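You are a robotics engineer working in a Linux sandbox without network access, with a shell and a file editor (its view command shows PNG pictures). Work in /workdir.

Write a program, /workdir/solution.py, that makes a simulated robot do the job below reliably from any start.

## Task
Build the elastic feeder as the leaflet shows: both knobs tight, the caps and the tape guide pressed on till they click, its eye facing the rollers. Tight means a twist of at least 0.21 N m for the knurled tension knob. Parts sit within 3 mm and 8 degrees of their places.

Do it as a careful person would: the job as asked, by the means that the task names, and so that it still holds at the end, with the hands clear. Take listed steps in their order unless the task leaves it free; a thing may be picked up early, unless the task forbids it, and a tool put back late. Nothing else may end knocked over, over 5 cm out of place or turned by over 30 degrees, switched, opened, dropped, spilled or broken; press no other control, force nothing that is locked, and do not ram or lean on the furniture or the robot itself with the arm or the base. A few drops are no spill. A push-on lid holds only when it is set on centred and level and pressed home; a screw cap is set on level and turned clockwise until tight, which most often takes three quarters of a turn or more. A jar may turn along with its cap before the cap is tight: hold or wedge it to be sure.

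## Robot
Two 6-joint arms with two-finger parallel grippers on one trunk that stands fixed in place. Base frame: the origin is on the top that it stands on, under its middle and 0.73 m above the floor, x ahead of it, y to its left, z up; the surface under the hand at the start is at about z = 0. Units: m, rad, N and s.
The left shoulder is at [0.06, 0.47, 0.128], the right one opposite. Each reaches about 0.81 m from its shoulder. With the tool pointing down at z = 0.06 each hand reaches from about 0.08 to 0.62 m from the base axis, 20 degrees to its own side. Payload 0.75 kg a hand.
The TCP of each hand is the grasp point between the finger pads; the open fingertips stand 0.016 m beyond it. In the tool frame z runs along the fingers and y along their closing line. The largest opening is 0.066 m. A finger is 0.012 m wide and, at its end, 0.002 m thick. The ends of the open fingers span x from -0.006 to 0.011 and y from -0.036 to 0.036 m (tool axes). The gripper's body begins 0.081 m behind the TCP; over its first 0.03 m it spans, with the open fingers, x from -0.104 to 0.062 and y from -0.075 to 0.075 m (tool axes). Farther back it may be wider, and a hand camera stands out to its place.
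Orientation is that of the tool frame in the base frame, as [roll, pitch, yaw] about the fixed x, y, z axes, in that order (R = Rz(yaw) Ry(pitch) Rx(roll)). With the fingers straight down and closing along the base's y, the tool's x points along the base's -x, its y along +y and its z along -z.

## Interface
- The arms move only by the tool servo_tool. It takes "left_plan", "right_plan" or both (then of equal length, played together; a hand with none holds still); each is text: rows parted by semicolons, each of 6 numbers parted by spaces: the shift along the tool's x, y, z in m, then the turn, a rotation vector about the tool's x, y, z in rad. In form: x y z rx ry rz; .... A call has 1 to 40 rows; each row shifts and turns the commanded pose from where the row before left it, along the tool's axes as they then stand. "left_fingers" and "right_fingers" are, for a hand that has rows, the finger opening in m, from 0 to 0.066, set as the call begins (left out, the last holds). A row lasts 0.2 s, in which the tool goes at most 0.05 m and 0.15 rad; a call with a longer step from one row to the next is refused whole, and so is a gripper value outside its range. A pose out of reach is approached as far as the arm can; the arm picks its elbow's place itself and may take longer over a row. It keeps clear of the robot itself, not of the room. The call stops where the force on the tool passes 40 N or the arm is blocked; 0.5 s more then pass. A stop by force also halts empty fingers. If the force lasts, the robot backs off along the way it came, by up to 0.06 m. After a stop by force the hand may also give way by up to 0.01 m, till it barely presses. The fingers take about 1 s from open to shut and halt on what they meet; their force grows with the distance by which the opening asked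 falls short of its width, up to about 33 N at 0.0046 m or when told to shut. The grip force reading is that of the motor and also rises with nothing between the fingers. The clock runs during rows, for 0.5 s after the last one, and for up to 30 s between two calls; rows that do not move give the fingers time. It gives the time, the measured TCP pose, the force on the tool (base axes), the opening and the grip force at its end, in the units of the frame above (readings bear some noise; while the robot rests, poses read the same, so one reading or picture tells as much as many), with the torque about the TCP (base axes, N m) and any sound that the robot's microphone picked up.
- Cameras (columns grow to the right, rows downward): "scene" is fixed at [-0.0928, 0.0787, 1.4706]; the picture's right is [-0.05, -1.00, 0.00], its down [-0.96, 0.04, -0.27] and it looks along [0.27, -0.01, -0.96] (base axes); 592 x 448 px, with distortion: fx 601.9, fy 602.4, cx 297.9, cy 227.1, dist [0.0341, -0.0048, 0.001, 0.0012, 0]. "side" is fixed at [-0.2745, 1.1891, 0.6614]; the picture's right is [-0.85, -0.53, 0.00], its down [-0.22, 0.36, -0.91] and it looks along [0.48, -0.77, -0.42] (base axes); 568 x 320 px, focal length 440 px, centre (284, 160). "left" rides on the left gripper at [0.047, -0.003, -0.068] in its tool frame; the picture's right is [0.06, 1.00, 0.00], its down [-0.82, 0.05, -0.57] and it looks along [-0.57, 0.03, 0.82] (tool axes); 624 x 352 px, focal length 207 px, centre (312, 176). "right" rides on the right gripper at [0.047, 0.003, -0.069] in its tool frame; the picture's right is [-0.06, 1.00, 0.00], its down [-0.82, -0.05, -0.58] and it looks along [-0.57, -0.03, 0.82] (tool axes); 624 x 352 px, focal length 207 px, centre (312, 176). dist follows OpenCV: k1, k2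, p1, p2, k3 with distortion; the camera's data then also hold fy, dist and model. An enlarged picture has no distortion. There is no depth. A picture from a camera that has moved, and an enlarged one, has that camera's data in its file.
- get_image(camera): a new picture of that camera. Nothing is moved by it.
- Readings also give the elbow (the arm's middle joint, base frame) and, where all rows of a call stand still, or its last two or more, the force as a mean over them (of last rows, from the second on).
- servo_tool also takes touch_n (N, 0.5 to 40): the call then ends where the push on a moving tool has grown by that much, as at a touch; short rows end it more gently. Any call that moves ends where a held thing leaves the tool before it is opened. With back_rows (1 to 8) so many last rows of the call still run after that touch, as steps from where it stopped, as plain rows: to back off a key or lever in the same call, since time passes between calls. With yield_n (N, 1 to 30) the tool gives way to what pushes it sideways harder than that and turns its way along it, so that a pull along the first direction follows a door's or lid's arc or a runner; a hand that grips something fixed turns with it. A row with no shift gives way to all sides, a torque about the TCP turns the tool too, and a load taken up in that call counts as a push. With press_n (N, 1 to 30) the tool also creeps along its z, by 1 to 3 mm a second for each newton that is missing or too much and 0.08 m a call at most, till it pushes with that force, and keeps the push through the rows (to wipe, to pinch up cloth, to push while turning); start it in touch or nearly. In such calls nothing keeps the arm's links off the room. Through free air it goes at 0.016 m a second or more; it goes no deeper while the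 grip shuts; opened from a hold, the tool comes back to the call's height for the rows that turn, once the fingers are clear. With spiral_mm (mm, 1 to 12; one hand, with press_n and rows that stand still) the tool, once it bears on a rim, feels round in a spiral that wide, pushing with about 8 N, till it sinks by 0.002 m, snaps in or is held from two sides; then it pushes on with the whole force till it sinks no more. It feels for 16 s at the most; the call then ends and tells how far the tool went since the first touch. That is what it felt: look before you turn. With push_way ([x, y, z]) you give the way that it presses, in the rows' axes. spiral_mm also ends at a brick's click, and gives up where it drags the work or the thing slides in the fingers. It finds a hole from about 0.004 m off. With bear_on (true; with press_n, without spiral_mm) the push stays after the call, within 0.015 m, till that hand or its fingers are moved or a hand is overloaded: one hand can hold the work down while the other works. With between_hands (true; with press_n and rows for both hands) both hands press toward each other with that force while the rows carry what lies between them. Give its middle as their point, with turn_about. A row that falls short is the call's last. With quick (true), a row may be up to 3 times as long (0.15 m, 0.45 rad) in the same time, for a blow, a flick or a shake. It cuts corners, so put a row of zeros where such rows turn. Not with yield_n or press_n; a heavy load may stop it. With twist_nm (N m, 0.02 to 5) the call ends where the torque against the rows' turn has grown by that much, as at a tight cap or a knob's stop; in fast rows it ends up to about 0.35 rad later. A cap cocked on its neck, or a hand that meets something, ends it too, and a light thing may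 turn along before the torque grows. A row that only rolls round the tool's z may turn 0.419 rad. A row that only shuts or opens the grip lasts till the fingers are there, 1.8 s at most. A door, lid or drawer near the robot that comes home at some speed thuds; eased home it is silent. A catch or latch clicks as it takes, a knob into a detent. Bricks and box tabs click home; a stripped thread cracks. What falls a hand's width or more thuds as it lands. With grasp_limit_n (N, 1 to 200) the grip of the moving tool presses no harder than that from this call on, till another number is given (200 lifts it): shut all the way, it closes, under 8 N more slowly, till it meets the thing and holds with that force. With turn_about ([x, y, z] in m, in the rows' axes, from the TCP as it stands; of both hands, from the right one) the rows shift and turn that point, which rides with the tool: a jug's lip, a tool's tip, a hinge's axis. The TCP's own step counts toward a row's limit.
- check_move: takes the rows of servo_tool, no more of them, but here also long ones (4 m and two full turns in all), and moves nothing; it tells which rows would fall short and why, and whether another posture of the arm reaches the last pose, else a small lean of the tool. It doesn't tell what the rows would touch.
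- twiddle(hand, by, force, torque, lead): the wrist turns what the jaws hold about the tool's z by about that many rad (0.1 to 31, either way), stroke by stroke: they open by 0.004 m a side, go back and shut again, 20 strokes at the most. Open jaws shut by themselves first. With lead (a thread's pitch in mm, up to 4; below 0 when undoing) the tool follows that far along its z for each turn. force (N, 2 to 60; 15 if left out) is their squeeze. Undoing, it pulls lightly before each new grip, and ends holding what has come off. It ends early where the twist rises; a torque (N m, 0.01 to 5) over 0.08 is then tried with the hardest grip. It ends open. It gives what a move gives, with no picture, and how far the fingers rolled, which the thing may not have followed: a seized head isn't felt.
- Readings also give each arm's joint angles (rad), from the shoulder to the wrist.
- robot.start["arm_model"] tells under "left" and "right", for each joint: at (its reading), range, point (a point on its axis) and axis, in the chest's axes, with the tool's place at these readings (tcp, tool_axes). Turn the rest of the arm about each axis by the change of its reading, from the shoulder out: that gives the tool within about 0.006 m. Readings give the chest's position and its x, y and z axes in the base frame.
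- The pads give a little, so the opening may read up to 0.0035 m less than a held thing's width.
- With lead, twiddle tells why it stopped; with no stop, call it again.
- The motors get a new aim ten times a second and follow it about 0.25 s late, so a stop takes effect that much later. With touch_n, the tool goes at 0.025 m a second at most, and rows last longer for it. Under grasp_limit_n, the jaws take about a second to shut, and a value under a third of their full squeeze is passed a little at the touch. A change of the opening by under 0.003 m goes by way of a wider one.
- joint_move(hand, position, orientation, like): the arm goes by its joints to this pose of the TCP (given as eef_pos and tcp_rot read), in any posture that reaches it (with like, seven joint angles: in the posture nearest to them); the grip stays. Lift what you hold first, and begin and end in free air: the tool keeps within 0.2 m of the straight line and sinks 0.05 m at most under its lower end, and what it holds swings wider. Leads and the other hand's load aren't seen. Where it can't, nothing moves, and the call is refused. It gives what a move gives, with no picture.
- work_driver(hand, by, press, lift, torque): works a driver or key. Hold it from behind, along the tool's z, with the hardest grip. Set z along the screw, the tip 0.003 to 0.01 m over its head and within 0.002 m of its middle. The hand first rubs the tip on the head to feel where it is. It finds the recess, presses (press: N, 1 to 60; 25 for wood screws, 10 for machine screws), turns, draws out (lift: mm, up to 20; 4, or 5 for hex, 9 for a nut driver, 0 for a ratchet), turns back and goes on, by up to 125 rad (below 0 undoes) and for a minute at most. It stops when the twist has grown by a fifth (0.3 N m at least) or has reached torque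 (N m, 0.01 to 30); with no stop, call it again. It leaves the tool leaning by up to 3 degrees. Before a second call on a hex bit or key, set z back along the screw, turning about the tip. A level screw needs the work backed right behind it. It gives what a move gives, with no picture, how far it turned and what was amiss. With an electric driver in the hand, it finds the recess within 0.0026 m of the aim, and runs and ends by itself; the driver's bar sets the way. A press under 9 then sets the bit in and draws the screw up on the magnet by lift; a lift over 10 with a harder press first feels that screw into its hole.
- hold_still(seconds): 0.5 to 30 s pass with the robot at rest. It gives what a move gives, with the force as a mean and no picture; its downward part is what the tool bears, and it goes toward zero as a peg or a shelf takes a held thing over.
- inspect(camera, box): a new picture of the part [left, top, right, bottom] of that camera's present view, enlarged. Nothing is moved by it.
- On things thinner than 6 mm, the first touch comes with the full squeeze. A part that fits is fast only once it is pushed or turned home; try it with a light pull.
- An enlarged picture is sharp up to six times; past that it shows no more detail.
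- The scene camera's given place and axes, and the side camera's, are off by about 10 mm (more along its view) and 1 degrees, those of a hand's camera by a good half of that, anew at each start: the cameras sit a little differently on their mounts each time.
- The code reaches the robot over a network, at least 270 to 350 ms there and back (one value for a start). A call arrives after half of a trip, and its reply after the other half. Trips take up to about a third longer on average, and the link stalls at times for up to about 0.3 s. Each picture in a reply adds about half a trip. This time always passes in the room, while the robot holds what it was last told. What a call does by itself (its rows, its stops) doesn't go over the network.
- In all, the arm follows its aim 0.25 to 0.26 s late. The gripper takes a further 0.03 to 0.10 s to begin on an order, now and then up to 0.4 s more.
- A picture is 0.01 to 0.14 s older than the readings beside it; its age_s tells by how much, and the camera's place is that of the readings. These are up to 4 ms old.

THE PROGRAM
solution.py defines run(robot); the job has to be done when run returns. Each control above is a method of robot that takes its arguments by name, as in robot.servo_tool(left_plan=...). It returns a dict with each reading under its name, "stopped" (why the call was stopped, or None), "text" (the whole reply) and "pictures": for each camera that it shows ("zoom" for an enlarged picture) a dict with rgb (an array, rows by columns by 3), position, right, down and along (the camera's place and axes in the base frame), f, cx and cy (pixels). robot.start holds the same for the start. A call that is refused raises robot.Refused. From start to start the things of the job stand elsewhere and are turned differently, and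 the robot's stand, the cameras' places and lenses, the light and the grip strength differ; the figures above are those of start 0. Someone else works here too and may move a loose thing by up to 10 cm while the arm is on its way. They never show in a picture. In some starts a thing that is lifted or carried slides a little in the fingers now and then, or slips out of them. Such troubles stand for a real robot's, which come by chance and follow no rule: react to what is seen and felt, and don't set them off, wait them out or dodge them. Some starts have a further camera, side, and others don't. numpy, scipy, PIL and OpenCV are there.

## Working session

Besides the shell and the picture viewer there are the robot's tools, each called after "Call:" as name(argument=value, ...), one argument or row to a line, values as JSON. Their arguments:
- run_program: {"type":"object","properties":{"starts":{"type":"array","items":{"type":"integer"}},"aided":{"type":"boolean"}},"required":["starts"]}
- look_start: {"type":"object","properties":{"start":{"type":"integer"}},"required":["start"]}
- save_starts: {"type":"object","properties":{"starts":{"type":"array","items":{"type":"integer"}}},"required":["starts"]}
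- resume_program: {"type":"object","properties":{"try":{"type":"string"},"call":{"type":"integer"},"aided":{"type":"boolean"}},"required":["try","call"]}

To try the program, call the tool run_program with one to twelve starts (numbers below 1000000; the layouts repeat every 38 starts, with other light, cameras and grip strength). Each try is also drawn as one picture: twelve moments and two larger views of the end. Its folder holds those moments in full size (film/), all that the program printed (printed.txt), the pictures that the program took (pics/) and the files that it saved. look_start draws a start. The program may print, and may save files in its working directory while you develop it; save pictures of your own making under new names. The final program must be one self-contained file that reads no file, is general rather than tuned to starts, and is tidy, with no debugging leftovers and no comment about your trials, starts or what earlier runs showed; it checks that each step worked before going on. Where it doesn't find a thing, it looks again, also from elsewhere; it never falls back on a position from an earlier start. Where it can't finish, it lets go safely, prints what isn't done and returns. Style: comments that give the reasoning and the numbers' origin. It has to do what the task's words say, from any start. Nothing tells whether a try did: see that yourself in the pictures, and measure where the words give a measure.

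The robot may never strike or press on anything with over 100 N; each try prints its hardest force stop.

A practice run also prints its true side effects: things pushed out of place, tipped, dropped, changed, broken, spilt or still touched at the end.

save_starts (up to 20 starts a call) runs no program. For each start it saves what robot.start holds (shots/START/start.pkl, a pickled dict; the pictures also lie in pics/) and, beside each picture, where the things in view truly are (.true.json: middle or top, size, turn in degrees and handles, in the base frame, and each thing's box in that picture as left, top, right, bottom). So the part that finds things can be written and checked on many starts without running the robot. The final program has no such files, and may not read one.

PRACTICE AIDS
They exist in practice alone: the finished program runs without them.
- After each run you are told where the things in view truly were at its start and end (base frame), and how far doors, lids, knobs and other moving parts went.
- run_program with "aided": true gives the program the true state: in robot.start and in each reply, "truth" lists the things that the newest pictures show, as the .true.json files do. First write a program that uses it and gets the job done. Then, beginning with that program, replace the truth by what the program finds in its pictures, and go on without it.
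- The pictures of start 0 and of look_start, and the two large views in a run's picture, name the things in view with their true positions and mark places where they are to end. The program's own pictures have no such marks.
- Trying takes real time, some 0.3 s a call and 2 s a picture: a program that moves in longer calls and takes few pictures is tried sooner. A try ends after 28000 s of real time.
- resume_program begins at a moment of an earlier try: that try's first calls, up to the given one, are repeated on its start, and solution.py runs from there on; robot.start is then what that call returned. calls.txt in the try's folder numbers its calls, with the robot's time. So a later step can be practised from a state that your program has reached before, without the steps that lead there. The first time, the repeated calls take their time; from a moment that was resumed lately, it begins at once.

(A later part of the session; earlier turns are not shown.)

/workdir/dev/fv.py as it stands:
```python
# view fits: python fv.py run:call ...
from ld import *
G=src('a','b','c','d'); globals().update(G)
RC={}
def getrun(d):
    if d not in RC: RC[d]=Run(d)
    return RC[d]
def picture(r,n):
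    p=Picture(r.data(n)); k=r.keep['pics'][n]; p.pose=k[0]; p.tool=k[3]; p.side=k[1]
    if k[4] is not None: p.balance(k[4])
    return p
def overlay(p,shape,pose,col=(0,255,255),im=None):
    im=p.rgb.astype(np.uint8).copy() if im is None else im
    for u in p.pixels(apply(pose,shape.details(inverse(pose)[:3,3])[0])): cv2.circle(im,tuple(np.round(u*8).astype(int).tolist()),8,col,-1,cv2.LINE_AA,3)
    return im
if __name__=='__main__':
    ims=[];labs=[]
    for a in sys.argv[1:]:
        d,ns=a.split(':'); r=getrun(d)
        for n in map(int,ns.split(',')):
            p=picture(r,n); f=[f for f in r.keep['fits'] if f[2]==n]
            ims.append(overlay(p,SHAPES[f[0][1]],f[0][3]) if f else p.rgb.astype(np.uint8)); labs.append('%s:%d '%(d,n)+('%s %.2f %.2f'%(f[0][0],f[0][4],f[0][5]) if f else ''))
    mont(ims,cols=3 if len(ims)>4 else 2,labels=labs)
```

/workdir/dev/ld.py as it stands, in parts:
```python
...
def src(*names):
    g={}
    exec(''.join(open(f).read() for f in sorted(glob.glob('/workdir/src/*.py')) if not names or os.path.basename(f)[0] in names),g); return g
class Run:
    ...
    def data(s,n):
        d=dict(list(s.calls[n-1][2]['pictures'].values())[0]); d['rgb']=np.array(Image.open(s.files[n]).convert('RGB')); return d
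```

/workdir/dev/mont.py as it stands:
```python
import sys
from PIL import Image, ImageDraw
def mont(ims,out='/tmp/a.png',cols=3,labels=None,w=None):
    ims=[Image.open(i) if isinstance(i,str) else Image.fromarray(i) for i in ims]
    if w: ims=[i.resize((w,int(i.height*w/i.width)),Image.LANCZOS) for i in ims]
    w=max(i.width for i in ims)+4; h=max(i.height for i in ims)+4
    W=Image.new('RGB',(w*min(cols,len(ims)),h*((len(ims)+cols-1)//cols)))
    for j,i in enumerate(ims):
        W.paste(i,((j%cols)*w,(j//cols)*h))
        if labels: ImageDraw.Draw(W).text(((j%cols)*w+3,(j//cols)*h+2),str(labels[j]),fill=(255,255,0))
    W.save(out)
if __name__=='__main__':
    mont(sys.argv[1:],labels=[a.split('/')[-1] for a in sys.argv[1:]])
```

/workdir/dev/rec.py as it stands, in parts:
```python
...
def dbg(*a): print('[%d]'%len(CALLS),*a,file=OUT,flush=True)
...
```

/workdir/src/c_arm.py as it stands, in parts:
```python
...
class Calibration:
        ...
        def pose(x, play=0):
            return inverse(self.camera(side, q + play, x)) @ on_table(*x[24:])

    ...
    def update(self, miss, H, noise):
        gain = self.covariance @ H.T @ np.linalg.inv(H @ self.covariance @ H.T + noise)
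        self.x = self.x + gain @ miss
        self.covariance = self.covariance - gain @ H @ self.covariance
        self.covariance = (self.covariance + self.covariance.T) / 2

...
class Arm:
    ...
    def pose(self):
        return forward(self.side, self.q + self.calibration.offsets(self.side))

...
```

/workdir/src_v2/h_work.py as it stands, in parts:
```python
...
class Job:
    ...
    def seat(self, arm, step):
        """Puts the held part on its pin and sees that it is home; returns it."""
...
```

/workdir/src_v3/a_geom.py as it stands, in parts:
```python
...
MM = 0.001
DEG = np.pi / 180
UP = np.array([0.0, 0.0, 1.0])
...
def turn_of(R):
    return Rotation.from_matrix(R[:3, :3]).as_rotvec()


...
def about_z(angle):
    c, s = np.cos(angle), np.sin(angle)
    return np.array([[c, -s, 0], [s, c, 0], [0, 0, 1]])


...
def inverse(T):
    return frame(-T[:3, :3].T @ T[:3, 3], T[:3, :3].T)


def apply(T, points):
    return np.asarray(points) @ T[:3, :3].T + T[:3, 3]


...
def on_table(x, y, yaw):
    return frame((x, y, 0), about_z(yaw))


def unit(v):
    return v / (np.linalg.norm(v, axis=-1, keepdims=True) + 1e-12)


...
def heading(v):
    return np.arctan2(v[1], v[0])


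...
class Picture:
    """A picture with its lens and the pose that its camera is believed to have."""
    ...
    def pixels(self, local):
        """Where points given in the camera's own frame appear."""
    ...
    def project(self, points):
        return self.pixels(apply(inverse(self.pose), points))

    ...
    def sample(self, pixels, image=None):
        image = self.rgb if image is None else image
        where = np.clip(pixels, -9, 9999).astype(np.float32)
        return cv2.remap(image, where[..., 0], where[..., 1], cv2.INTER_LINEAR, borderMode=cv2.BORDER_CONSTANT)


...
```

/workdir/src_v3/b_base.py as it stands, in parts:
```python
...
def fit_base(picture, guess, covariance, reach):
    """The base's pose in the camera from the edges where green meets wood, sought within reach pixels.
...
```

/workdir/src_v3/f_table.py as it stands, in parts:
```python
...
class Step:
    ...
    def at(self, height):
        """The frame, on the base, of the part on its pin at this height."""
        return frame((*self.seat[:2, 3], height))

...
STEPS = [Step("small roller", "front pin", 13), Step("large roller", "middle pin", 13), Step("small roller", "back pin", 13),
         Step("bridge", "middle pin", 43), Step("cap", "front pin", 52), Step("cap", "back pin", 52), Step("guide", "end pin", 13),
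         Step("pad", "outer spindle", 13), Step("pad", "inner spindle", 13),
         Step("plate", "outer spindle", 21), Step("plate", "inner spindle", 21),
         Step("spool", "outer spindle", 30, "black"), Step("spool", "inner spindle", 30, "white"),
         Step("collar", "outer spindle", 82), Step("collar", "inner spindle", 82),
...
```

```bash
cd /workdir; cat src/g_plan.py
```

```text
# ---------------------------------------------------------------- choosing the arm and the grip

# How far above a part's foot the fingertips stay, in mm: deep grips hold best and press in line.
TIP_HEIGHT = {"small roller": 7, "large roller": 7, "spool": 22, "guide": 8, "cap": 4.5, "knob": 3,
              "collar": 2.5, "bridge": 2, "pad": 2, "plate": 2}
# Leaning the fingers outward lengthens the reach by 0.2 m per rad.
TILTS = np.array([0.0, 0.12, 0.24, 0.36, 0.48])
# The gap between each open finger and a part: wide to take it, narrow among the pins.
WIDE_GAP, NARROW_GAP = 8 * MM, 4 * MM


def grip_on(part, yaw, tilt):
    """The tool's pose in the frame of a part that it holds."""
    tool = pointing_down((0, 0, 0), yaw, tilt)
    tips = TIP_HEIGHT[part.kind] * MM
    held = min(part.shape.height - tips, 0.024)
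    # The middle of the pads' touch lies on the part's axis. The fingers are centred 2 mm off the tool's z,
    # but a knob belongs on that z, round which the wrist rolls.
    tool[:2, 3] = -apply(tool, [0 if part.kind == "knob" else 2 * MM, 0, 0.016 - held / 2])[:2]
    tool[2, 3] = tips - apply(tool, [6 * MM, 0, 0.016])[2]
    return tool


def rise_over(part):
    """How far the hand rises from its grip until the fingertips are level with the part's top."""
    return part.shape.top - TIP_HEIGHT[part.kind] * MM


def opening_for(part, gap):
    return min(0.066, 2 * (part.shape.radius + gap))


def turns_allowed(part):
    """Yaws of a grip in the part's frame: the bridge is held across, the guide's eye must lie between the fingers."""
    if part.kind == "bridge":
        return np.array([-90, 90]) * DEG
    if part.kind == "guide":
        return np.array([-110, -100, -90, -80, -70, 70, 80, 90, 100, 110]) * DEG
    return np.arange(-180, 180, 10) * DEG


class Surroundings:
    """The table as it is for one part: all else on it, with ever wider margins."""

    def __init__(self, table, part):
        self.part, self.mishaps, self.base = part, table.mishaps, table.calibration.base
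        self.reliefs = [table.relief(margin, [part]) for margin in (1.5 * MM, 4 * MM, 8 * MM, 14 * MM)]

    def site(self, pose, gap=WIDE_GAP):
        return Site(self, pose, rise_over(self.part) + 0.03, gap)

    def pin_site(self, step):
        return Site(self, self.base @ step.at(step.rest), step.entry - step.rest + 0.02, NARROW_GAP)

    def free_sites(self, near, count=10):
        """Free places on the table, at least 4 cm apart and as close as can be to all the points near."""
        relief, shape = self.reliefs[0], self.part.shape
        room = cv2.distanceTransform((relief.heights == 0).astype(np.uint8), cv2.DIST_L2, 5) * relief.CELL
        places = places_in(np.array([[0.1, -0.5], [0.56, 0.5]]), 0.01)
        # Close to its shoulder an arm has to fold up too far.
        places = places[np.min([np.linalg.norm((places - shoulder)[:, :2], axis=1) for shoulder in SHOULDER.values()], 0) > 0.26]
        spare = room[relief.cells(places)] - shape.radius
        # Room for the fingers is worth a longer reach.
        rank = np.max([np.linalg.norm(places[:, :2] - point[:2], axis=1) for point in near], 0) - 2 * np.minimum(spare, 0.04)
        chosen, sites = [], []
        for i in np.argsort(rank):
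            if len(chosen) < count and spare[i] > 0.012 and all(np.linalg.norm(places[i] - other) > 0.04 for other in chosen):
                poses = [on_table(*places[i, :2], yaw) for yaw in (np.arange(0, 180, 30) * DEG if self.part.kind in ORIENTED else [0])]
                poses = [pose for pose in poses if self.reliefs[2].headroom(apply(pose, shape.foot)) >= 0]
                chosen += [places[i]] if poses else []
                sites += [self.site(pose) for pose in poses]
        return sites


class Site:
    """A place where a part is taken or put, with the room round it. The hand comes down to it by rise."""

    def __init__(self, surroundings, pose, rise, gap):
        self.surroundings, self.part, self.pose, self.rise, self.gap = surroundings, surroundings.part, pose, rise, gap
        self.points = hand_points(opening_for(self.part, 0), opening_for(self.part, gap))
        self.known = {}

    def cost(self, arm, grip):
        """How awkward this grip is here, from 0 to about 8; infinite where it can't be had."""
        tool = self.pose @ grip
        q = np.array([arm.readings_at(tool), arm.readings_at(shifted(tool, UP * self.rise))])
        spare = min((q - JOINT_LOW).min(), (JOINT_HIGH - q).min())
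        if spare < 0.02:
            return np.inf
        points = apply(tool, self.points)
        room = sum(relief.headroom(points) > 0 for relief in self.surroundings.reliefs)
        # What has gone wrong from one side is better tried from another.
        mishaps = sum(np.linalg.norm((tool - other)[:2, 3]) < 0.03 and np.linalg.norm(turn_of(inverse(tool) @ other)) < 0.4
                      for other in self.surroundings.mishaps)
        return (np.inf, 6, 2, 0.5, 0)[room] + 8 * max(0, 0.25 - spare) + 6 * max(0, q[0, 2] - 2.5) + 0.1 * abs(q[0, 5]) + 2 * mishaps

    def costs(self, arm):
        """The costs of all grips, by tilt and yaw."""
        if arm not in self.known:
            self.known[arm] = np.array([[self.cost(arm, grip_on(self.part, yaw, tilt)) for yaw in turns_allowed(self.part)]
                                        for tilt in TILTS])
        return self.known[arm]


class Carry:
    """The best way for one hand to take a part from source to target; its cost is infinite if there is none."""

    def __init__(self, arms, source, target):
        self.source, self.target, self.part = source, target, source.part
        yaws = turns_allowed(self.part)
        # A knob's knurled rim holds poorly in leaning fingers.
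        leaning = (14 if self.part.kind == "knob" else 4) * TILTS[:, None, None]
        total = np.array([source.costs(arm)[:, :, None] + target.costs(arm)[:, None] + leaning for arm in arms])
        if self.part.kind in ORIENTED:
            # These fit only one way round, or half a turn from it.
            total[..., abs(np.sin(yaws[:, None] - yaws)) > 0.01] = np.inf
        best = hand, tilt, first, last = np.unravel_index(np.argmin(total), total.shape)
        self.cost, self.arm = total[best], arms[hand]
        self.grip, self.spin = grip_on(self.part, yaws[first], TILTS[tilt]), yaws[last] - yaws[first]


def plan_step(table, arms, part, step):
    """The next carry that brings this part to its seat, and the cost of all that are needed.

    Where no hand can do it well alone, the part is first put down where the other hand can take it.
    """
    surroundings, plans = Surroundings(table, part), []
    target = surroundings.pin_site(step)
    for gap, surcharge in ((WIDE_GAP, 0), (NARROW_GAP, 4)):
        source = surroundings.site(part.pose, gap)
        direct = Carry(arms, source, target)
        plans.append((direct.cost + surcharge, direct))
        for spot in surroundings.free_sites(SHOULDER.values()) if direct.cost > 4 else []:
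            first = Carry(arms, source, spot)
            plans.append((first.cost + Carry(arms, spot, target).cost + 4 + surcharge, first))
        if min(cost for cost, _ in plans) < 10:
            break
    cost, carry = min(plans, key=lambda plan: plan[0])
    return cost, carry, carry.target is target


def plan_strokes(table, arms, knob, pose):
    """The arm, its tilt and its yaws, clockwise, for the longest strokes on a knob at this pose; None if there are none."""
    site, yaws = Site(Surroundings(table, knob), pose, rise_over(knob) + 0.02, WIDE_GAP), turns_allowed(knob)
    plans = []
    for arm in arms:
        for tilt, costs in zip(TILTS, site.costs(arm)):
            for first in range(len(yaws)):
                order = (first - np.arange(len(yaws))) % len(yaws)
                length = np.argmin(costs[order] < 5)
                if length > 3:
                    merit = length - 10 * (tilt > 0) - 20 * tilt - 2 * costs[order[:length]].mean()
                    plans.append((merit, arm, tilt, yaws[first] - 10 * DEG * np.arange(length)))
    return max(plans, key=lambda plan: plan[0])[1:] if plans else None


# ---------------------------------------------------------------- the way there

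def yaw_of(tool):
    return heading(tool[:3, 1]) - np.pi / 2


def route(arm, goal, points, roomy, tight):
    """Tool poses from where the arm is to goal: round its shoulder, and as high as things on the way need.

    Beside things too tall to pass over, the relief with the tight margin counts in place of the roomy one.
    """
    start, pivot = arm.aimed_pose, SHOULDER[arm.side]
    ends = []
    for T in (start, goal):
        angle, waist = heading(T[:3, 3] - pivot), heading(T[:3, 3] - T[:3, 2] * HAND - pivot)
        ends.append([np.hypot(*(T[:2, 3] - pivot[:2])), angle, T[2, 3], wrap(yaw_of(T) - waist) + wrap(waist - angle)])
    ends = np.array(ends)
    lean = [about_z(-yaw_of(T)) @ T[:3, :3] for T in (start, goal)]
    change = ends[1] - ends[0]
    count = int(max(np.hypot(change[0], change[1] * ends[:, 0].max()) / 0.025, abs(change[1] + change[3]) / 0.1,
                    abs(change[3]) / 0.1)) + 2
    apart = np.maximum(0, abs(np.subtract.outer(np.arange(count), np.arange(count))) - 1)
    ways = []
    for inward in (0, 0.04, 0.08, 0.14, 0.22):
        poses, lift, blocked = [], [], 0
        for share in np.linspace(0, 1, count):
            r, angle, z, yaw = ends[0] + change * share
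            r -= inward * min(1, 1.5 * np.sin(np.pi * share))
            turn = about_z(angle + yaw) @ lean[0] @ turn_by(turn_of(lean[0].T @ lean[1]) * share)
            poses.append(frame((pivot[0] + r * np.cos(angle), pivot[1] + r * np.sin(angle), z), turn))
            below = apply(poses[-1], points)
            # Any loose part may have been moved, so the way also clears the tallest of them everywhere.
            gaps = [np.minimum(relief.gaps(below), below[:, 2] - SHAPES["spool"].top) for relief in (roomy, tight)]
            # No lift clears the robot's pole: such a way only counts as a bad one.
            blocked += sum(gap.min() < -0.4 for gap in gaps)
            needs = [0.015 - gap[gap > -0.4].min(initial=0.015) for gap in gaps]
            lift.append(needs[int(needs[0] > needs[1] + 0.12)])
        # Rise one step early and sink one late, and no steeper than 1 in 1.
        lift = (np.array(lift) - 0.025 * apart).max(1)
        poses = [shifted(T, UP * min(up, 0.3)) for T, up in zip(poses, lift)]
        ways.append((lift.max() + 0.3 * inward + 0.2 * blocked + 0.05 * sum(not arm.reaches(T) for T in poses), poses))
    return min(ways, key=lambda way: way[0])[1]
```

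```bash
cd /workdir/dev; python fv.py 020_start9:76,79,82,86,89,143; grep -E "load" ../runs/020_start9/dbg.txt | head -16 | cut -c1-120
```

```text
[69] load small roller [10.7  0.5 20.7] moved [-1.  -2.6 -0.7] [ 0.2  0.3 -0.1] 0.64
[72] load small roller [10.7  0.5 20.8] moved [-0.1  0.  -0.1] [ 0.   0.1 -0. ] 0.7
[76] load small roller [10.7  0.5 20.7] moved [0.  0.  0.1] [ 0.  -0.1 -0. ] 0.71
[79] load small roller [11.4  0.5 19.4] moved [1.3 0.  0.8] [ 0.3 -4.1 -0.1] 0.66
[82] load small roller [11.3  0.4 19.4] moved [-0.1  0.  -0. ] [ 0.2 -0.2 -0.1] 0.7
[86] load small roller [11.4  0.4 19.6] moved [-0.   0.1 -0.1] [ 0.1 -0.2 -0.1] 0.7
[89] load small roller [11.8  0.4 18.8] moved [0.8 0.  0.4] [ 0.2 -3.3 -0.1] 0.66
[92] load small roller [11.8  0.3 18.8] moved [-0.   0.1 -0. ] [-0.  -0.6  0. ] 0.67
[96] load small roller [11.8  0.3 18.9] moved [-0.   0.  -0.1] [ 0.1 -0.2 -0.1] 0.7
[99] load small roller [12.4  0.2 17.9] moved [1.  0.1 0.5] [ 0.  -3.9  0.1] 0.66
[107] load small roller [12.5  0.2 17.8] moved [-0.1 -0.1 -0. ] [-0.4  0.4 -0.1] 0.65
[124] load small roller [ 2.7  0.5 21.3] moved [ 0.7 -0.3 -0.2] [-0.3  0.3  0. ] 0.65
[127] load small roller [ 2.8  0.4 21.3] moved [-0.   0.1 -0. ] [0.1 0.  0. ] 0.66
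[131] load small roller [ 2.6  0.3 21.1] moved [-0.2 -0.   0.2] [ 0.1 -0.   0. ] 0.65
[135] load small roller [ 2.5  0.4 21.1] moved [-0.1 -0.1  0. ] [-0.1  0.1 -0. ] 0.65
[139] load small roller [ 2.5  0.3 21.1] moved [-0.  0. -0.] [ 0. -0.  0.] 0.65
```

View /tmp/a.png

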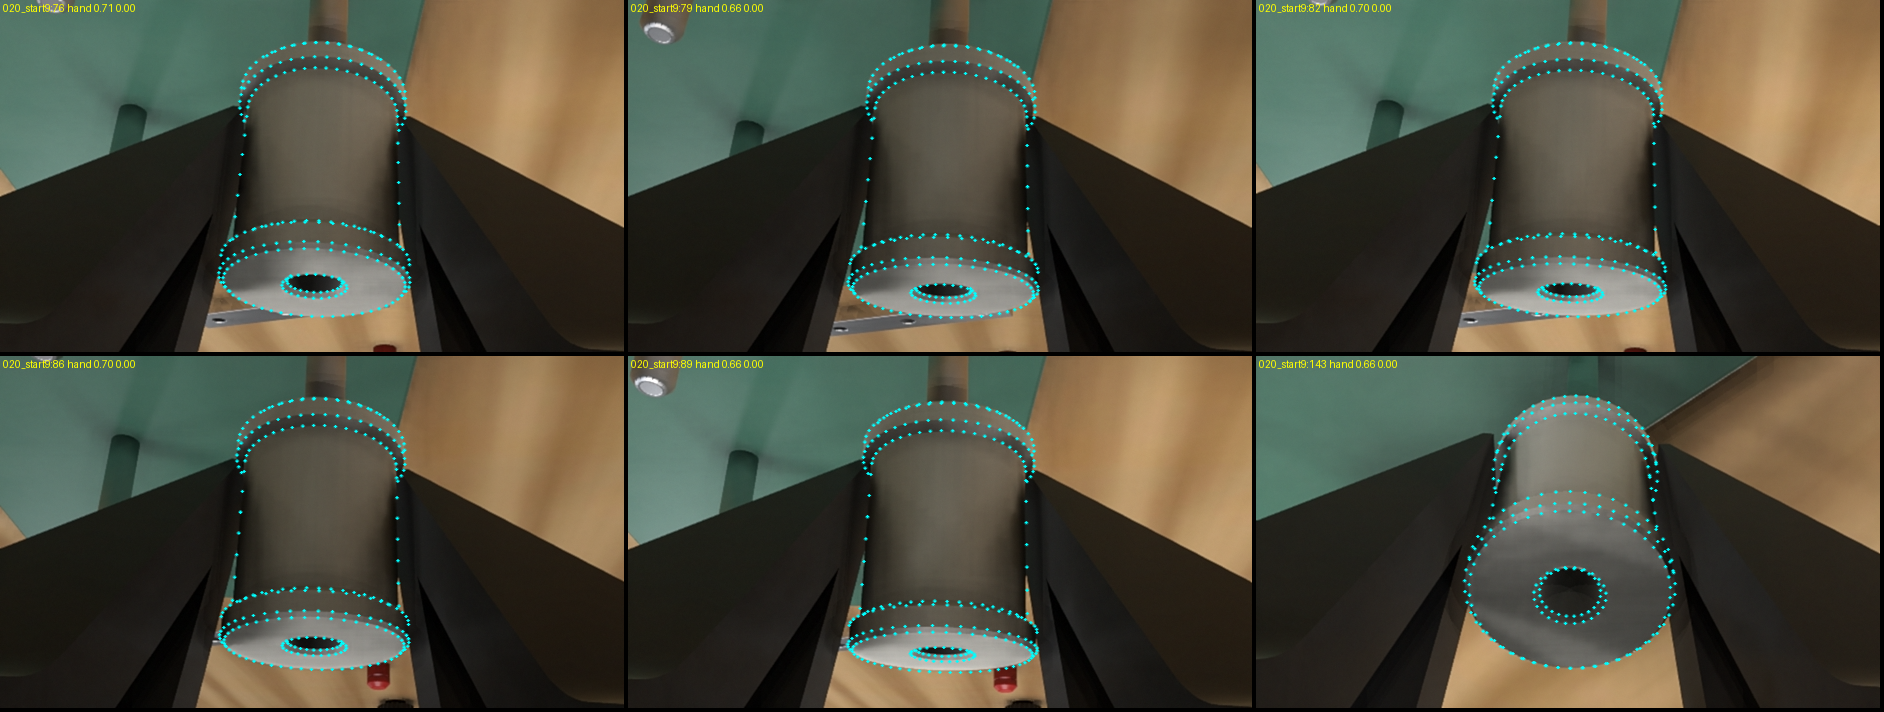

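```bash
cd /workdir/dev; cat > d20.py <<'E'
from ld import *
import re,collections
G=src('a'); globals().update(G)
rows=[]
for d in sorted(glob.glob('/workdir/runs/017_*')+glob.glob('/workdir/runs/02[0-9]_*')):
    if not os.path.exists(d+'/log.pkl'): continue
    r=Run(d); fits={f[2]:f for f in r.keep['fits']}; yaw=0; last=None; prev=None
    for l in open(d+'/dbg.txt'):
        m=re.match(r'\[(\d+)\] (\S+)(.*)',l)
        if not m: continue
        n=int(m[1]); v=[float(x) for x in re.findall(r'-?\d+\.?\d*',m[3])]
        if m[2]=='base': yaw=v[3]*DEG
        if m[2]=='load': last=n
        if m[2]=='offset':
            f=fits[last]; cam=r.keep['pics'][last][0]; ray=unit(cam[:3,:3]@f[3][:3,3]); h=unit(ray[:2]); o=(about_z(yaw)@[v[0],v[1],0])[:2]
            rec=(os.path.basename(d),n,f[1],np.degrees(np.arccos(-ray[2])),o@h,o@[-h[1],h[0]],v[3])
            if prev and prev[6]>2 and prev[6]<9 and n-prev[1]<5 and v[3]<1.5 and abs(np.hypot(*prev[4:6]))<1.05: rows.append(rec+(prev[4],prev[5]))
            prev=rec
by=collections.defaultdict(list)
for x in rows: by[(x[2],x[3]>45)].append(x)
for k in sorted(by):
    ok=np.array([x[3:] for x in by[k] if x[6]<-2.4 and np.hypot(x[4],x[5])<1.8]).reshape(-1,6); bad=[x for x in by[k] if not(x[6]<-2.4 and np.hypot(x[4],x[5])<1.8)]
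    print(k,'in',len(ok),'angle %.0f along %.2f+-%.2f across %.2f+-%.2f'%(ok[:,0].mean(),ok[:,1].mean(),ok[:,1].std(),ok[:,2].mean(),ok[:,2].std()) if len(ok) else '','| blocked',len(bad),' '.join('%.0f:%.1f,%.1f'%(x[3],x[7],x[8]) for x in bad))
E
python d20.py
```

```text
('bridge', np.False_) in 12 angle 28 along -0.30+-0.42 across 0.18+-0.30 | blocked 0 
('bridge', np.True_) in 1 angle 55 along -0.54+-0.00 across 0.40+-0.00 | blocked 0 
('cap', np.False_) in 0  | blocked 1 29:0.1,0.6
('cap', np.True_) in 0  | blocked 2 46:0.1,-0.1 45:-0.3,-0.9
('collar', np.False_) in 23 angle 28 along 0.04+-0.46 across 0.29+-0.35 | blocked 1 30:0.3,0.7
('collar', np.True_) in 1 angle 48 along -0.37+-0.00 across 0.33+-0.00 | blocked 2 48:0.6,-0.1 49:0.0,-0.3
('guide', np.False_) in 0  | blocked 1 31:0.0,0.5
('knob', np.False_) in 20 angle 31 along 0.08+-0.42 across 0.04+-0.32 | blocked 13 41:0.6,0.1 40:-0.3,0.0 24:-0.0,0.3 29:0.3,-0.3 31:0.3,0.5 29:0.3,0.1 29:-0.3,-0.2 29:0.1,0.2 28:-0.3,-0.3 30:0.4,0.0 43:0.1,-0.3 43:0.2,0.1 27:0.4,0.3
('large roller', np.False_) in 13 angle 29 along -0.09+-0.42 across 0.24+-0.19 | blocked 2 28:0.7,-0.2 35:-0.6,-0.3
('large roller', np.True_) in 1 angle 51 along -0.36+-0.00 across 0.60+-0.00 | blocked 0 
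('pad', np.False_) in 26 angle 30 along 0.02+-0.39 across 0.21+-0.42 | blocked 6 44:0.3,0.5 31:0.3,0.1 28:0.2,-0.6 28:0.0,0.6 35:0.3,0.4 41:-0.3,0.6
('plate', np.False_) in 26 angle 29 along -0.13+-0.36 across 0.23+-0.35 | blocked 2 32:0.6,-0.7 34:0.2,0.7
('plate', np.True_) in 1 angle 49 along -0.38+-0.00 across 0.33+-0.00 | blocked 2 50:-0.7,0.4 50:-0.2,0.0
('small roller', np.False_) in 26 angle 27 along -0.16+-0.27 across 0.17+-0.30 | blocked 2 23:-0.3,-0.2 29:0.1,0.1
('small roller', np.True_) in 1 angle 46 along 0.20+-0.00 across 0.50+-0.00 | blocked 6 46:0.0,-0.3 46:0.2,-0.2 47:-0.1,-0.0 52:-0.1,0.1 57:0.4,-0.2 61:0.0,0.0
('spool', np.False_) in 26 angle 24 along -0.36+-0.39 across 0.14+-0.39 | blocked 10 20:0.0,0.4 26:-0.2,0.2 26:0.0,-0.1 26:0.6,-0.1 26:0.3,-0.0 25:-0.1,-0.4 25:-0.2,0.1 23:-0.2,0.5 33:0.3,0.3 21:0.3,-0.1
('spool', np.True_) in 0  | blocked 5 47:-0.3,0.0 47:-0.2,0.5 46:-0.1,0.5 46:0.6,0.2 47:0.3,0.1
```

```bash
cd /workdir; sed -n 68,232p src/a_geom.py
```

```text
def wrap(angle):
    return (angle + np.pi) % (2 * np.pi) - np.pi


def heading(v):
    return np.arctan2(v[1], v[0])


def slope(function, x, step=1e-5):
    """Jacobian by differences."""
    y = function(x)
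    return np.array([(function(x + d) - y) / step for d in np.eye(len(x)) * step]).T


# ---------------------------------------------------------------- the arms' geometry

# Link sizes as robot.start["arm_model"] gives them. The joints, in order: waist, shoulder, elbow,
# forearm roll, wrist bend, wrist roll.
SHOULDER = {"left": np.array([0.06, 0.47, 0.128]), "right": np.array([0.06, -0.47, 0.128])}
UPPER_ARM = np.array([0.06, 0.0, 0.3])
FOREARM, HAND = 0.3, 0.1997
# The joints' ranges less a margin for the readings' offsets; the elbow stays 0.2 rad short of straight.
JOINT_LOW = np.array([-2.9, -1.6, 0.40, -1.2, 0.35, -2.85])
JOINT_HIGH = np.array([2.9, 1.14, 2.95, 1.2, 2.10, 2.85])


def forward(side, q):
    R = about_z(q[0]) @ about_y(q[1])
    elbow = SHOULDER[side] + R @ UPPER_ARM
    R = R @ about_y(q[2])
    wrist = elbow + R[:, 2] * FOREARM
    R = R @ about_z(q[3]) @ about_y(q[4]) @ about_z(q[5])
    return frame(wrist + R[:, 2] * HAND, R)


def joints_for(side, T):
    """Elbow-up joint angles; for a pose out of reach, those of the stretched arm."""
    wrist = T[:3, 3] - T[:3, 2] * HAND - SHOULDER[side]
    upper, lean = np.linalg.norm(UPPER_ARM), np.arctan2(UPPER_ARM[0], UPPER_ARM[2])
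    bend = np.arccos(np.clip((wrist @ wrist - upper ** 2 - FOREARM ** 2) / (2 * upper * FOREARM), -1, 1))
    rise = np.arctan2(np.hypot(*wrist[:2]), wrist[2]) - np.arctan2(FOREARM * np.sin(bend), upper + FOREARM * np.cos(bend))
    M = (about_z(heading(wrist)) @ about_y(rise + bend)).T @ T[:3, :3]
    return np.array([heading(wrist), rise - lean, bend + lean, np.arctan2(M[1, 2], M[0, 2]),
                     np.arccos(np.clip(M[2, 2], -1, 1)), np.arctan2(M[2, 1], -M[2, 0])])


def pointing_down(position, yaw, tilt=0.0):
    """A tool pose: the hand camera looks toward yaw, and the fingers lean that way by tilt."""
    return frame(position, about_z(yaw) @ about_y(np.pi - tilt))


# ---------------------------------------------------------------- pictures

# Colours as ranges of log(red / green), log(blue / green) and log(green), each less that of the wood in
# the same camera: that takes the light and the camera's colour cast out.
ANY = (-9, 9)
COLOURS = {"red": ((0.3, 9), (0.0, 9), ANY), "orange": ((0.17, 9), (-9, -0.1), ANY), "blue": ((-9, -0.3), (0.58, 9), ANY),
           "yellow": ((-9, 0.1), (-9, -0.35), ANY), "green": ((-9, -0.27), (0.05, 0.32), (-0.9, 9)),
           "card": ((-0.15, -0.04), (0.02, 0.18), (-0.45, 0.45)), "black": ((-0.34, -0.1), (0.2, 0.55), (-9, -0.35)),
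           "metal": ((-0.34, -0.13), (0.22, 0.52), (-0.5, 9)), "white": ((-0.34, -0.13), (0.2, 0.52), (-0.4, 9)),
           "wood": ((-0.09, 0.15), (-0.3, 0.13), (-1.0, 0.5)), "not wood": (ANY, (0.13, 9), (-0.9, 9))}


class Picture:
    """A picture with its lens and the pose that its camera is believed to have."""

    def __init__(self, data):
        self.rgb = data["rgb"].astype(np.float32)
        self.focal = np.array([data["f"], data.get("fy", data["f"])])
        # The lens data count from the picture's corner, arrays from the first pixel's middle.
        self.centre = np.array([data["cx"], data["cy"]]) - 0.5
        self.distortion = data.get("dist")
        u, _, v = np.linalg.svd(np.array([data["right"], data["down"], data["along"]]).T)
        self.pose = frame(data["position"], u @ v)
        self.size = np.array(self.rgb.shape[1::-1])
        self.layers = {}

    def wood_colour(self):
        """The log colour of the table top, or None if little of it is in view."""
        local = apply(inverse(self.pose), np.mgrid[0.06:0.6:0.008, -0.6:0.6:0.008, 0:1].reshape(3, -1).T)
        at = self.pixels(local)
        colour = np.log(self.sample(at[None])[0] + 5)[self.shows(at) & (local[:, 2] > 0.02)]
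        wood = colour[(colour[:, 0] - colour[:, 2] > 0.35) & (colour[:, 0] > colour[:, 1]) & (colour[:, 1] > 3.9)]
        return np.median(wood, 0) if len(wood) > 300 else None

    def balance(self, wood):
        red, green, blue = np.moveaxis(np.log(cv2.GaussianBlur(self.rgb, (0, 0), 0.7) + 5) - wood, -1, 0)
        self.tint = np.dstack([red - green, blue - green, green]).astype(np.float32)

    def likeness(self, colour):
        """For each pixel, 0 to 1: how well it falls in the colour's ranges."""
        if colour not in self.layers:
            low, high = np.array(COLOURS[colour], np.float32).T
            inside = np.minimum(self.tint - low, high - self.tint) / np.float32([0.04, 0.05, 0.15])
            self.layers[colour] = np.clip(inside.min(-1) + 0.5, 0, 1)
        return self.layers[colour]

    def smoothed(self, blur):
        blur = round(blur * 4) / 4
        if blur not in self.layers:
            # The root evens out the contrast between bright and shaded places.
            self.layers[blur] = cv2.GaussianBlur(np.sqrt(self.rgb), (0, 0), blur)
        return self.layers[blur]

    def changes(self, blur):
        """The products (xx, xy, yy) of the colour's slopes, scaled so that a step gives its height at any blur."""
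        key = "changes", round(blur * 4) / 4
        if key not in self.layers:
            x, y = (cv2.Sobel(self.smoothed(blur), -1, *order) * (key[1] * 2.5 / 8) for order in ((1, 0), (0, 1)))
            self.layers[key] = np.dstack([(x * x).sum(-1), (x * y).sum(-1), (y * y).sum(-1)])
        return self.layers[key]

    def pixels(self, local):
        """Where points given in the camera's own frame appear."""
        xy = local[..., :2] / np.maximum(local[..., 2:], 1e-3)
        if self.distortion is not None:
            k1, k2, p1, p2 = self.distortion[:4]
            x, y = xy[..., 0], xy[..., 1]
            r2 = np.minimum(x * x + y * y, 2.0)
            radial = 1 + k1 * r2 + k2 * r2 * r2
            xy = np.stack([x * radial + 2 * p1 * x * y + p2 * (r2 + 2 * x * x),
                           y * radial + 2 * p2 * x * y + p1 * (r2 + 2 * y * y)], -1)
        return xy * self.focal + self.centre

    def project(self, points):
        return self.pixels(apply(inverse(self.pose), points))

    def shows(self, pixels, margin=0):
        return ((pixels >= margin) & (pixels <= self.size - 1 - margin)).all(-1)

    def sample(self, pixels, image=None):
        image = self.rgb if image is None else image
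        where = np.clip(pixels, -9, 9999).astype(np.float32)
        return cv2.remap(image, where[..., 0], where[..., 1], cv2.INTER_LINEAR, borderMode=cv2.BORDER_CONSTANT)


def edge_normals(picture, pose, points, along, outward):
    """Pixels of an outline's points, and the outline's outward normals in the picture."""
    at = picture.pixels(apply(pose, points))
    tangent = unit(picture.pixels(apply(pose, points + along * 1e-4)) - at)
    normal = tangent[:, ::-1] * [1, -1]
    side = ((picture.pixels(apply(pose, points + outward * 1e-4)) - at) * normal).sum(1)
    return at, normal * np.where(side < 0, -1, 1)[:, None]


def fit_outline(picture, pose, points, found, normal, spread, prior_pose, prior_weight):
    """Moves pose (thing in camera) so that points lie on the edges found; stray edges count little.

    prior_weight is the inverse covariance of a step small(six) from prior_pose, in the thing's frame.
    Returns the pose, the edges' own information matrix and what is left of each edge's miss in pixels.
    """
    def miss(six):
        return ((picture.pixels(apply(pose @ small(six), points)) - found) * normal).sum(1)

    for round_ in range(5):
        J, left = slope(miss, np.zeros(6)), miss(np.zeros(6))
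        scale = max(spread, np.median(abs(left)) * 2) if round_ < 3 else spread
        weight = 1 / (1 + (left / scale) ** 2) ** 2 / spread ** 2
        # Neighbouring edge points err alike, so several of them count as one.
        information = J.T @ (J * weight[:, None]) / 2
        pull = J.T @ (left * weight) / 2 + prior_weight @ six_of(inverse(prior_pose) @ pose)
        pose = pose @ small(-np.linalg.solve(information + prior_weight, pull))
    return pose, information, miss(np.zeros(6))
```

```bash
cd /workdir/dev; cat > d21.py <<'E'
from ld import *
G=src('a'); globals().update(G)
for d in ['020_start9','020_start5','020_start18','017_start0','017_start3']:
    r=Run(d); out=[]
    for f in r.keep['fits']:
        n=f[2]
        if f[0]!='hand' or n+1 not in r.files or r.calls[n][0]!='get_image' or len(out)>=25: continue
        z,w=Picture(r.data(n)),Picture(r.data(n+1))
        if np.linalg.norm(z.pose[:3,3]-w.pose[:3,3])>0.4e-3: continue
        R=w.pose[:3,:3].T@z.pose[:3,:3]
        # full-picture pixel grid over the zoom's middle
        c=w.pixels(R@np.r_[(z.size/2-z.centre)/z.focal,1]); k=z.focal[0]/w.focal[0]; hw=(z.size/2/k*0.8).astype(int)
        xs,ys=np.meshgrid(np.arange(-hw[0],hw[0])+int(c[0]),np.arange(-hw[1],hw[1])+int(c[1]))
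        px=np.stack([xs,ys],-1).astype(float); rays=np.concatenate([(px-w.centre)/w.focal,np.ones(xs.shape+(1,))],-1)
        a=w.sample(px); b=z.sample(z.pixels(rays@R),cv2.GaussianBlur(z.rgb,(0,0),k*0.6))
        res=[]
        for ch in (lambda im:im.mean(-1),lambda im:im[...,1]-im[...,0]):
            try: _,M=cv2.findTransformECC(ch(b).astype(np.float32),ch(a).astype(np.float32),np.eye(2,3,dtype=np.float32),cv2.MOTION_TRANSLATION,(3,60,1e-5),None,3); res+=list(M[:,2])
            except cv2.error: res+=[np.nan]*2
        out.append(res+[k,np.degrees(np.linalg.norm(turn_of(R)))])
    out=np.array(out); print(d,len(out),np.nanmedian(out,0).round(2),np.nanstd(out,0).round(2), r.data(n+1 if n+1 in r.files else n).get('dist'))
print({k:v for k,v in r.data(n).items() if k!='rgb'})
E
python d21.py
```

```text
020_start9 14 [ 0.04  0.06  0.06 -0.05  3.22  0.04] [0.08 0.08 0.06 0.14 0.16 0.02] None
020_start5 25 [ 0.01  0.1  -0.   -0.01  2.63  0.02] [0.07 0.16 0.08 0.13 1.   0.02] None
020_start18 25 [-0.    0.06 -0.08 -0.07  3.45  0.03] [0.08 0.12 0.11 0.1  0.97 0.01] None
017_start0 25 [-0.12  0.02 -0.11 -0.12  3.2   0.04] [0.07 0.1  0.08 0.11 1.09 0.01] None
017_start3 25 [ 0.01  0.01 -0.05 -0.04  3.32  0.03] [0.12 0.12 0.1  0.11 1.16 0.01] None
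{'position': array([0.2085, 0.0383, 0.1866]), 'right': array([-0.687 , -0.7262, -0.0285]), 'down': array([-0.6251,  0.5706,  0.5325]), 'along': array([-0.3704,  0.3836, -0.846 ]), 'f': 643.9, 'cx': 308.9, 'cy': 243.0, 'age_s': 0.042}
```

```bash
cd /workdir; cat src/f_table.py
```

```text
# ---------------------------------------------------------------- the job, as the leaflet gives it

# The base's pins in its own frame, x toward the rollers: (x, y, radius, top) in mm, measured in close pictures.
PINS = {name: np.array(size) * MM for name, size in {
    "front pin": (64, -42, 3, 60.5), "middle pin": (64, 0, 3, 52.5), "back pin": (64, 42, 3, 60.5), "end pin": (120, 0, 3, 26),
    "outer spindle": (-98, 12, 4, 104.5), "inner spindle": (-18, 12, 4, 104.5)}.items()}


class Step:
    """One part onto one pin. height: where its foot ends, in mm; the stack under it adds up to that."""

    def __init__(self, kind, pin, height, winding=None):
        self.kind, self.pin, self.winding = kind, pin, winding
        self.seat = frame((*PINS[pin][:2], height * MM))
        # Where the part first meets a pin: the bridge goes over the two taller ones first.
        self.entry = PINS["front pin" if kind == "bridge" else pin][3]
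        # Where its foot comes to rest: a knob sinks only 3.2 mm, to the start of its thread.
        self.rest = self.entry - 3.2 * MM if kind == "knob" else height * MM
        self.clicks = kind in ("cap", "guide")

    def at(self, height):
        """The frame, on the base, of the part on its pin at this height."""
        return frame((*self.seat[:2, 3], height))

    def __str__(self):
        return "the %s on the %s" % (" ".join(filter(None, [self.winding, self.kind])), self.pin)


STEPS = [Step("small roller", "front pin", 13), Step("large roller", "middle pin", 13), Step("small roller", "back pin", 13),
         Step("bridge", "middle pin", 43), Step("cap", "front pin", 52), Step("cap", "back pin", 52), Step("guide", "end pin", 13),
         Step("pad", "outer spindle", 13), Step("pad", "inner spindle", 13),
         Step("plate", "outer spindle", 21), Step("plate", "inner spindle", 21),
         Step("spool", "outer spindle", 30, "black"), Step("spool", "inner spindle", 30, "white"),
         Step("collar", "outer spindle", 82), Step("collar", "inner spindle", 82),
         Step("knob", "outer spindle", 94), Step("knob", "inner spindle", 94)]


class Part:
    def __init__(self, kind, pose, score):
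        self.kind, self.shape, self.pose, self.score = kind, SHAPES[kind], pose, score
        self.step = None  # set from the moment that it heads for its pin
        self.shades = []
        self.crispness = 0.0  # of the last look at it in the hand
        self.silent_presses = 0

    @property
    def position(self):
        return self.pose[:3, 3]

    @property
    def winding(self):
        if not self.shades:
            return None
        return "black" if np.median(self.shades) < -0.9 else "white"

    def overlaps(self, other):
        for a, b in ((self, other), (other, self)):
            x, y, _ = apply(inverse(a.pose), b.position)
            if a.shape.covers(x, y, b.shape.radius - 4 * MM):
                return True
        return False

    def seen(self, picture, pose):
        """Takes over a sighting (pose in the camera). Parts stand upright; only two have a direction."""
        if self.kind == "guide":
            pose = turn_to_eye(picture, pose, 90 * DEG)
        if self.kind == "spool":
            shade = winding_shade(picture, pose)
            self.shades += [] if shade is None else [shade]
        pose, yaw = picture.pose @ pose, heading(self.pose[:, 0])
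        if self.kind in ORIENTED:
            # Half a turn changes nothing about them.
            yaw += wrap(2 * (heading(pose[:, 0]) - yaw)) / 2
        self.pose = frame((*pose[:2, 3], self.position[2]), about_z(yaw))


# ---------------------------------------------------------------- what stands in the way

class Relief:
    """The height of everything on the table, each thing widened by a margin."""
    CORNER, CELL = np.array([-0.3, -1.0]), 2 * MM

    def __init__(self, margin):
        self.margin, self.heights = margin, np.zeros((650, 1000), np.float32)

    def add_post(self, at, radius, top):
        middle = (np.asarray(at[:2]) - self.CORNER) / self.CELL
        radius = (radius + self.margin) / self.CELL
        low, high = np.maximum(middle - radius, 0).astype(int), np.maximum(middle + radius + 2, 0).astype(int)
        window = self.heights[low[0]:high[0], low[1]:high[1]]
        i, j = np.indices(window.shape)
        np.maximum(window, top * (np.hypot(i + low[0] - middle[0], j + low[1] - middle[1]) <= radius), out=window)

    def add_block(self, pose, half, top):
        corners = apply(pose, np.array([[1, 1, 0], [1, -1, 0], [-1, -1, 0], [-1, 1, 0]]) * [*(half + self.margin), 0])
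        layer = np.zeros_like(self.heights)
        cv2.fillConvexPoly(layer, np.round((corners[:, :2] - self.CORNER) / self.CELL)[:, ::-1].astype(np.int32), float(top))
        np.maximum(self.heights, layer, out=self.heights)

    def add_part(self, part, pose):
        if part.kind == "bridge":
            self.add_block(pose, part.shape.half, pose[2, 3] + part.shape.top)
        else:
            # The guide's eye is wider than its body.
            self.add_post(pose[:3, 3], 13 * MM if part.kind == "guide" else part.shape.radius, pose[2, 3] + part.shape.top)

    def cells(self, points):
        return tuple(np.clip(np.round((points[:, :2] - self.CORNER) / self.CELL).astype(int), 0, np.array(self.heights.shape) - 1).T)

    def gaps(self, points):
        return points[:, 2] - self.heights[self.cells(points)]

    def headroom(self, points):
        """How far the lowest of these points is above what lies under it."""
        return self.gaps(points).min()

    def hides(self, point, eye):
        return self.headroom(point + unit(eye - point) * np.arange(0, min(0.6, np.linalg.norm(eye - point)), self.CELL)[:, None]) < 0


def lattice(xs, ys, z):
    return np.array([(x, y, z) for x in xs for y in ys], float) * MM


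# The gripper's underside in the tool frame: the body, the camera's housing, the bracket opposite, the wrist.
BODY = np.vstack([lattice(np.linspace(-36, 36, 10), np.linspace(-75, 75, 19), -80),
                  lattice(np.linspace(38, 66, 5), np.linspace(-13, 13, 4), -61),
                  lattice(np.linspace(-106, -40, 9), np.linspace(-26, 26, 7), -85),
                  lattice(np.linspace(-115, 45, 9), np.linspace(-45, 45, 5), -150),
                  lattice(np.linspace(-50, 50, 5), np.linspace(-50, 50, 5), -220)])
# A finger's outer side: (z, from x, to x, thickness) in mm; it grows from the tip toward the body.
FINGER = [(16, -3, 8, 3), (8, -6, 11, 6), (0, -8, 13, 10), (-10, -11, 16, 14), (-20, -14, 19, 18), (-40, -22, 25, 26), (-60, -25, 25, 26)]


def hand_points(*openings):
    fingers = [lattice(np.linspace(x0, x1, 5), [sign * (opening / MM / 2 + y) for sign in (-1, 1) for y in (1, thick)], z)
               for z, x0, x1, thick in FINGER for opening in openings]
    return np.vstack([BODY] + fingers)


# The score from which a sighting counts. The guide's wire and the spools' wood-like card lower theirs.
SURE = {kind: {"guide": 0.5, "spool": 0.66}.get(kind, 0.76) for kind in SHAPES}
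# The crispness from which a close look counts.
CRISP = 0.33


class Table:
    """What is known of the things on the table."""

    def __init__(self, calibration):
        self.calibration, self.leaflet = calibration, None
        self.loose, self.fitted = [], []
        self.refuted = []  # sightings that a close look didn't bear out
        self.mishaps = []  # tool poses at which the present step has gone wrong

    def wanted(self, kind):
        return sum(step.kind == kind for step in STEPS) - sum(part.kind == kind for part in self.fitted)

    def missing(self):
        return [kind for kind in SHAPES if sum(part.kind == kind for part in self.loose) < self.wanted(kind)]

    def assign(self, part, step):
        """Counts a part as fitted in this step or, with no step, as not fitted after all."""
        part.step = step
        self.fitted = [other for other in self.fitted if other is not part] + ([part] if step else [])

    def level(self, position):
        """The height of what a part here stands on."""
        return BASE_TOP if (abs(apply(inverse(self.calibration.base), position)[:2]) < BASE_HALF).all() else 0.0

    def relief(self, margin, without=()):
        relief, base = Relief(margin), self.calibration.base
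        relief.add_block(base, BASE_HALF, BASE_TOP)
        for x, y, radius, top in PINS.values():
            relief.add_post(apply(base, [x, y, 0]), radius, top)
        for part in self.loose + self.fitted:
            if part not in without:
                relief.add_part(part, part.pose if part.step is None else base @ part.step.seat)
        # The robot's own pole and feet.
        relief.add_post((0.03, 0), 0.06, 0.04)
        relief.add_post((0.03, 0), 0.03, 1.0)
        for shoulder in SHOULDER.values():
            relief.add_post(shoulder, 0.105, 0.02)
            relief.add_post(shoulder, 0.07, 0.2)
        if self.leaflet is not None:
            # A stair over the sloping card, and the prop behind it.
            back, half, high = LEAFLET
            for share in np.arange(0, 1, 1 / 12):
                front = share * back
                relief.add_block(self.leaflet @ frame((0.15 + front / 2, 0, 0)), np.array([0.15 - front / 2, half + 5 * MM]), high * (share + 1 / 12))
        return relief

    def absorb(self, picture, area=AREA, lenience=0.0):
        """Brings the list of loose parts up to date with what this picture shows of the area."""
        screen, eye = self.relief(1 * MM, self.loose), picture.pose[:3, 3]
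        sightings = find_parts(picture, [kind for kind in SHAPES if self.wanted(kind)], self.level, area)
        taken = []
        for score, kind, pose in sorted(sightings, key=lambda sighting: -sighting[0]):
            new = Part(kind, pose, score)
            if score < SURE[kind] - lenience or screen.hides(apply(pose, UP * new.shape.height), eye) \
                    or any(new.overlaps(part) for part in taken) \
                    or any(part.kind == kind and new.overlaps(part) and score < part.score + 0.08 - 2 * lenience for part in self.refuted):
                continue
            # A far view can be off by more than a small part's size.
            rivals = [part for part in self.loose if new.overlaps(part)
                      or part.kind == kind and part not in taken and np.linalg.norm(part.position - new.position) < 0.03]
            if any(part.kind != kind and part.score - SURE[part.kind] > score - SURE[kind] + 0.05 for part in rivals):
                continue
            part = next((part for part in rivals if part.kind == kind), None)
            if part is None:
                part = Part(kind, frame((0, 0, self.level(new.position))), score)
                #D dbg('new', kind, new.position[:2].round(3), round(score, 2), [p.kind for p in rivals])
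            part.seen(picture, inverse(picture.pose) @ pose)
            part.score = max(part.score, score)
            self.loose = [other for other in self.loose if other not in rivals] + [part]
            taken.append(part)
        # A part is gone where bare wood shows all over its place.
        for part in [part for part in self.loose if part not in taken and part.kind != "spool"]:
            at = picture.project(apply(part.pose, grid(part.shape.radius + 6 * MM, 2 * MM, [part.shape.height])))[None]
            if picture.shows(at).all() and picture.sample(at, picture.likeness("wood")).mean() > 0.95:
                #D dbg('gone', part.kind, part.position[:2].round(3))
                self.loose.remove(part)
```

```bash
cd /workdir/dev; cat > d22.py <<'E'
from ld import *
from fv import getrun,picture
G=src('a','b','c','d','e','f'); globals().update(G)
def base_seen(r,n):
    w=picture(r,n); x=[s for s in r.keep['steps'] if s[0]>=n] 
    cal=(x[0][2] if x else r.keep['cal'][0]); guess=inverse(w.pose)@on_table(*cal[24:])
    fit=fit_base(w,guess,np.diag([2*MM,2*MM,1*MM,.3*DEG,.3*DEG,.5*DEG])**2,14)
    return w.pose@fit[0]
if __name__=='__main__':
  ims=[];labs=[]
  for a in sys.argv[1:]:
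    d,ns=a.split(':'); r=getrun(d)
    for n in map(int,ns.split(',')):
        z=picture(r,n); B=base_seen(r,n+1); im=cv2.resize(z.rgb.astype(np.uint8),None,fx=2,fy=2,interpolation=cv2.INTER_CUBIC)
        for s in STEPS:
            T=B@s.at(0); eye=inverse(T)@z.pose[:,3]
            rad=3*MM if s.seat[0,3]>0 else 4*MM
            for sg in (-1,1):
                side=about_z(heading(eye)+sg*np.pi/2)[:,0]*rad
                for h in np.arange(13*MM,s.entry,3*MM):
                    u=(z.project(apply(T,side+UP*h))+.5)*2-.5
                    if abs(u).max()<3000: cv2.circle(im,tuple(np.round(u*8).astype(int).tolist()),8,(0,255,255),-1,cv2.LINE_AA,3)
        ims.append(im[:352,300:924]);labs.append(a)
  mont(ims,cols=3,labels=labs)
E
python d22.py 020_start9:76,86,96,143 020_start15:99,112; grep -E "offset|entered" ../runs/020_start15/dbg.txt | head -20
```

```text
[73] offset [-3.18 -4.15] miss 5.23 over entry 13.1 [-0.  -0.1 -0.3]
[77] offset [-0.1  -2.44] miss 2.44 over entry 5.7 [-0.3 -0.3 -0.3]
[81] offset [-0.67 -0.55] miss 0.87 over entry 4.4 [-0.4 -0.   0.2]
[85] offset [0.28 0.04] miss 0.29 over entry 5.3 [-0.5 -0.1 -0.2]
[86] entered small roller 0.5 BLOCKED
[88] offset [0.37 2.54] miss 2.57 over entry 0.8 [ 0.6 -0.1 -0. ]
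[91] offset [ 0.08 -0.21] miss 0.23 over entry 11.7 [-0.2 -0.1  0. ]
[95] offset [0.33 1.65] miss 1.69 over entry 10.6 [ 0.4  0.2 -0.4]
[99] offset [ 0.3  -1.51] miss 1.53 over entry 4.4 [-0.1 -0.   0.4]
[103] offset [-0.02  0.25] miss 0.25 over entry 2.6 [-0.2 -0.1  0. ]
[107] offset [0.21 0.21] miss 0.30 over entry 3.8 [-0.6 -0.  -0. ]
[108] entered small roller 0.4 BLOCKED
[110] offset [0.11 1.94] miss 1.94 over entry 0.7 [ 0.5 -0.  -0.1]
[113] offset [-0.11  1.21] miss 1.21 over entry 16.0 [ 0.   0.2 -0.3]
[117] offset [-0.88 -0.17] miss 0.89 over entry 8.9 [-0.1  0.   0.3]
[121] offset [ 0.   -0.11] miss 0.11 over entry 6.2 [-0.1 -0.2 -0.1]
[122] entered small roller 0.9 BLOCKED
[124] offset [0.4 2.2] miss 2.23 over entry 0.5 [ 0.8 -0.  -0.5]
[157] offset [ 1.38 -1.7 ] miss 2.19 over entry 19.6 [-0.3 -0.1  0.1]
[161] offset [0.36 0.25] miss 0.44 over entry 6.0 [-0.   0.2 -0.3]Traceback (most recent call last):
  File "/workdir/dev/d22.py", line 14, in <module>
    z=picture(r,n); B=base_seen(r,n+1); im=cv2.resize(z.rgb.astype(np.uint8),None,fx=2,fy=2,interpolation=cv2.INTER_CUBIC)
                      ~~~~~~~~~^^^^^^^
  File "/workdir/dev/d22.py", line 5, in base_seen
    w=picture(r,n); x=[s for s in r.keep['steps'] if s[0]>=n]
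  File "/workdir/dev/fv.py", line 9, in picture
    p=Picture(r.data(n)); k=r.keep['pics'][n]; p.pose=k[0]; p.tool=k[3]; p.side=k[1]
              ~~~~~~^^^
  File "/workdir/dev/ld.py", line 21, in data
    d=dict(list(s.calls[n-1][2]['pictures'].values())[0]); d['rgb']=np.array(Image.open(s.files[n]).convert('RGB')); return d
           ~~~~~~~~~~~~~~~~~~~~~~~~~~~~~~~~~~~~~~~~~~^^^
IndexError: list index out of range
```

```bash
cd /workdir/dev; python d22.py 020_start9:76,86,143 020_start15:84,106,120
```

```text
(no output)
```

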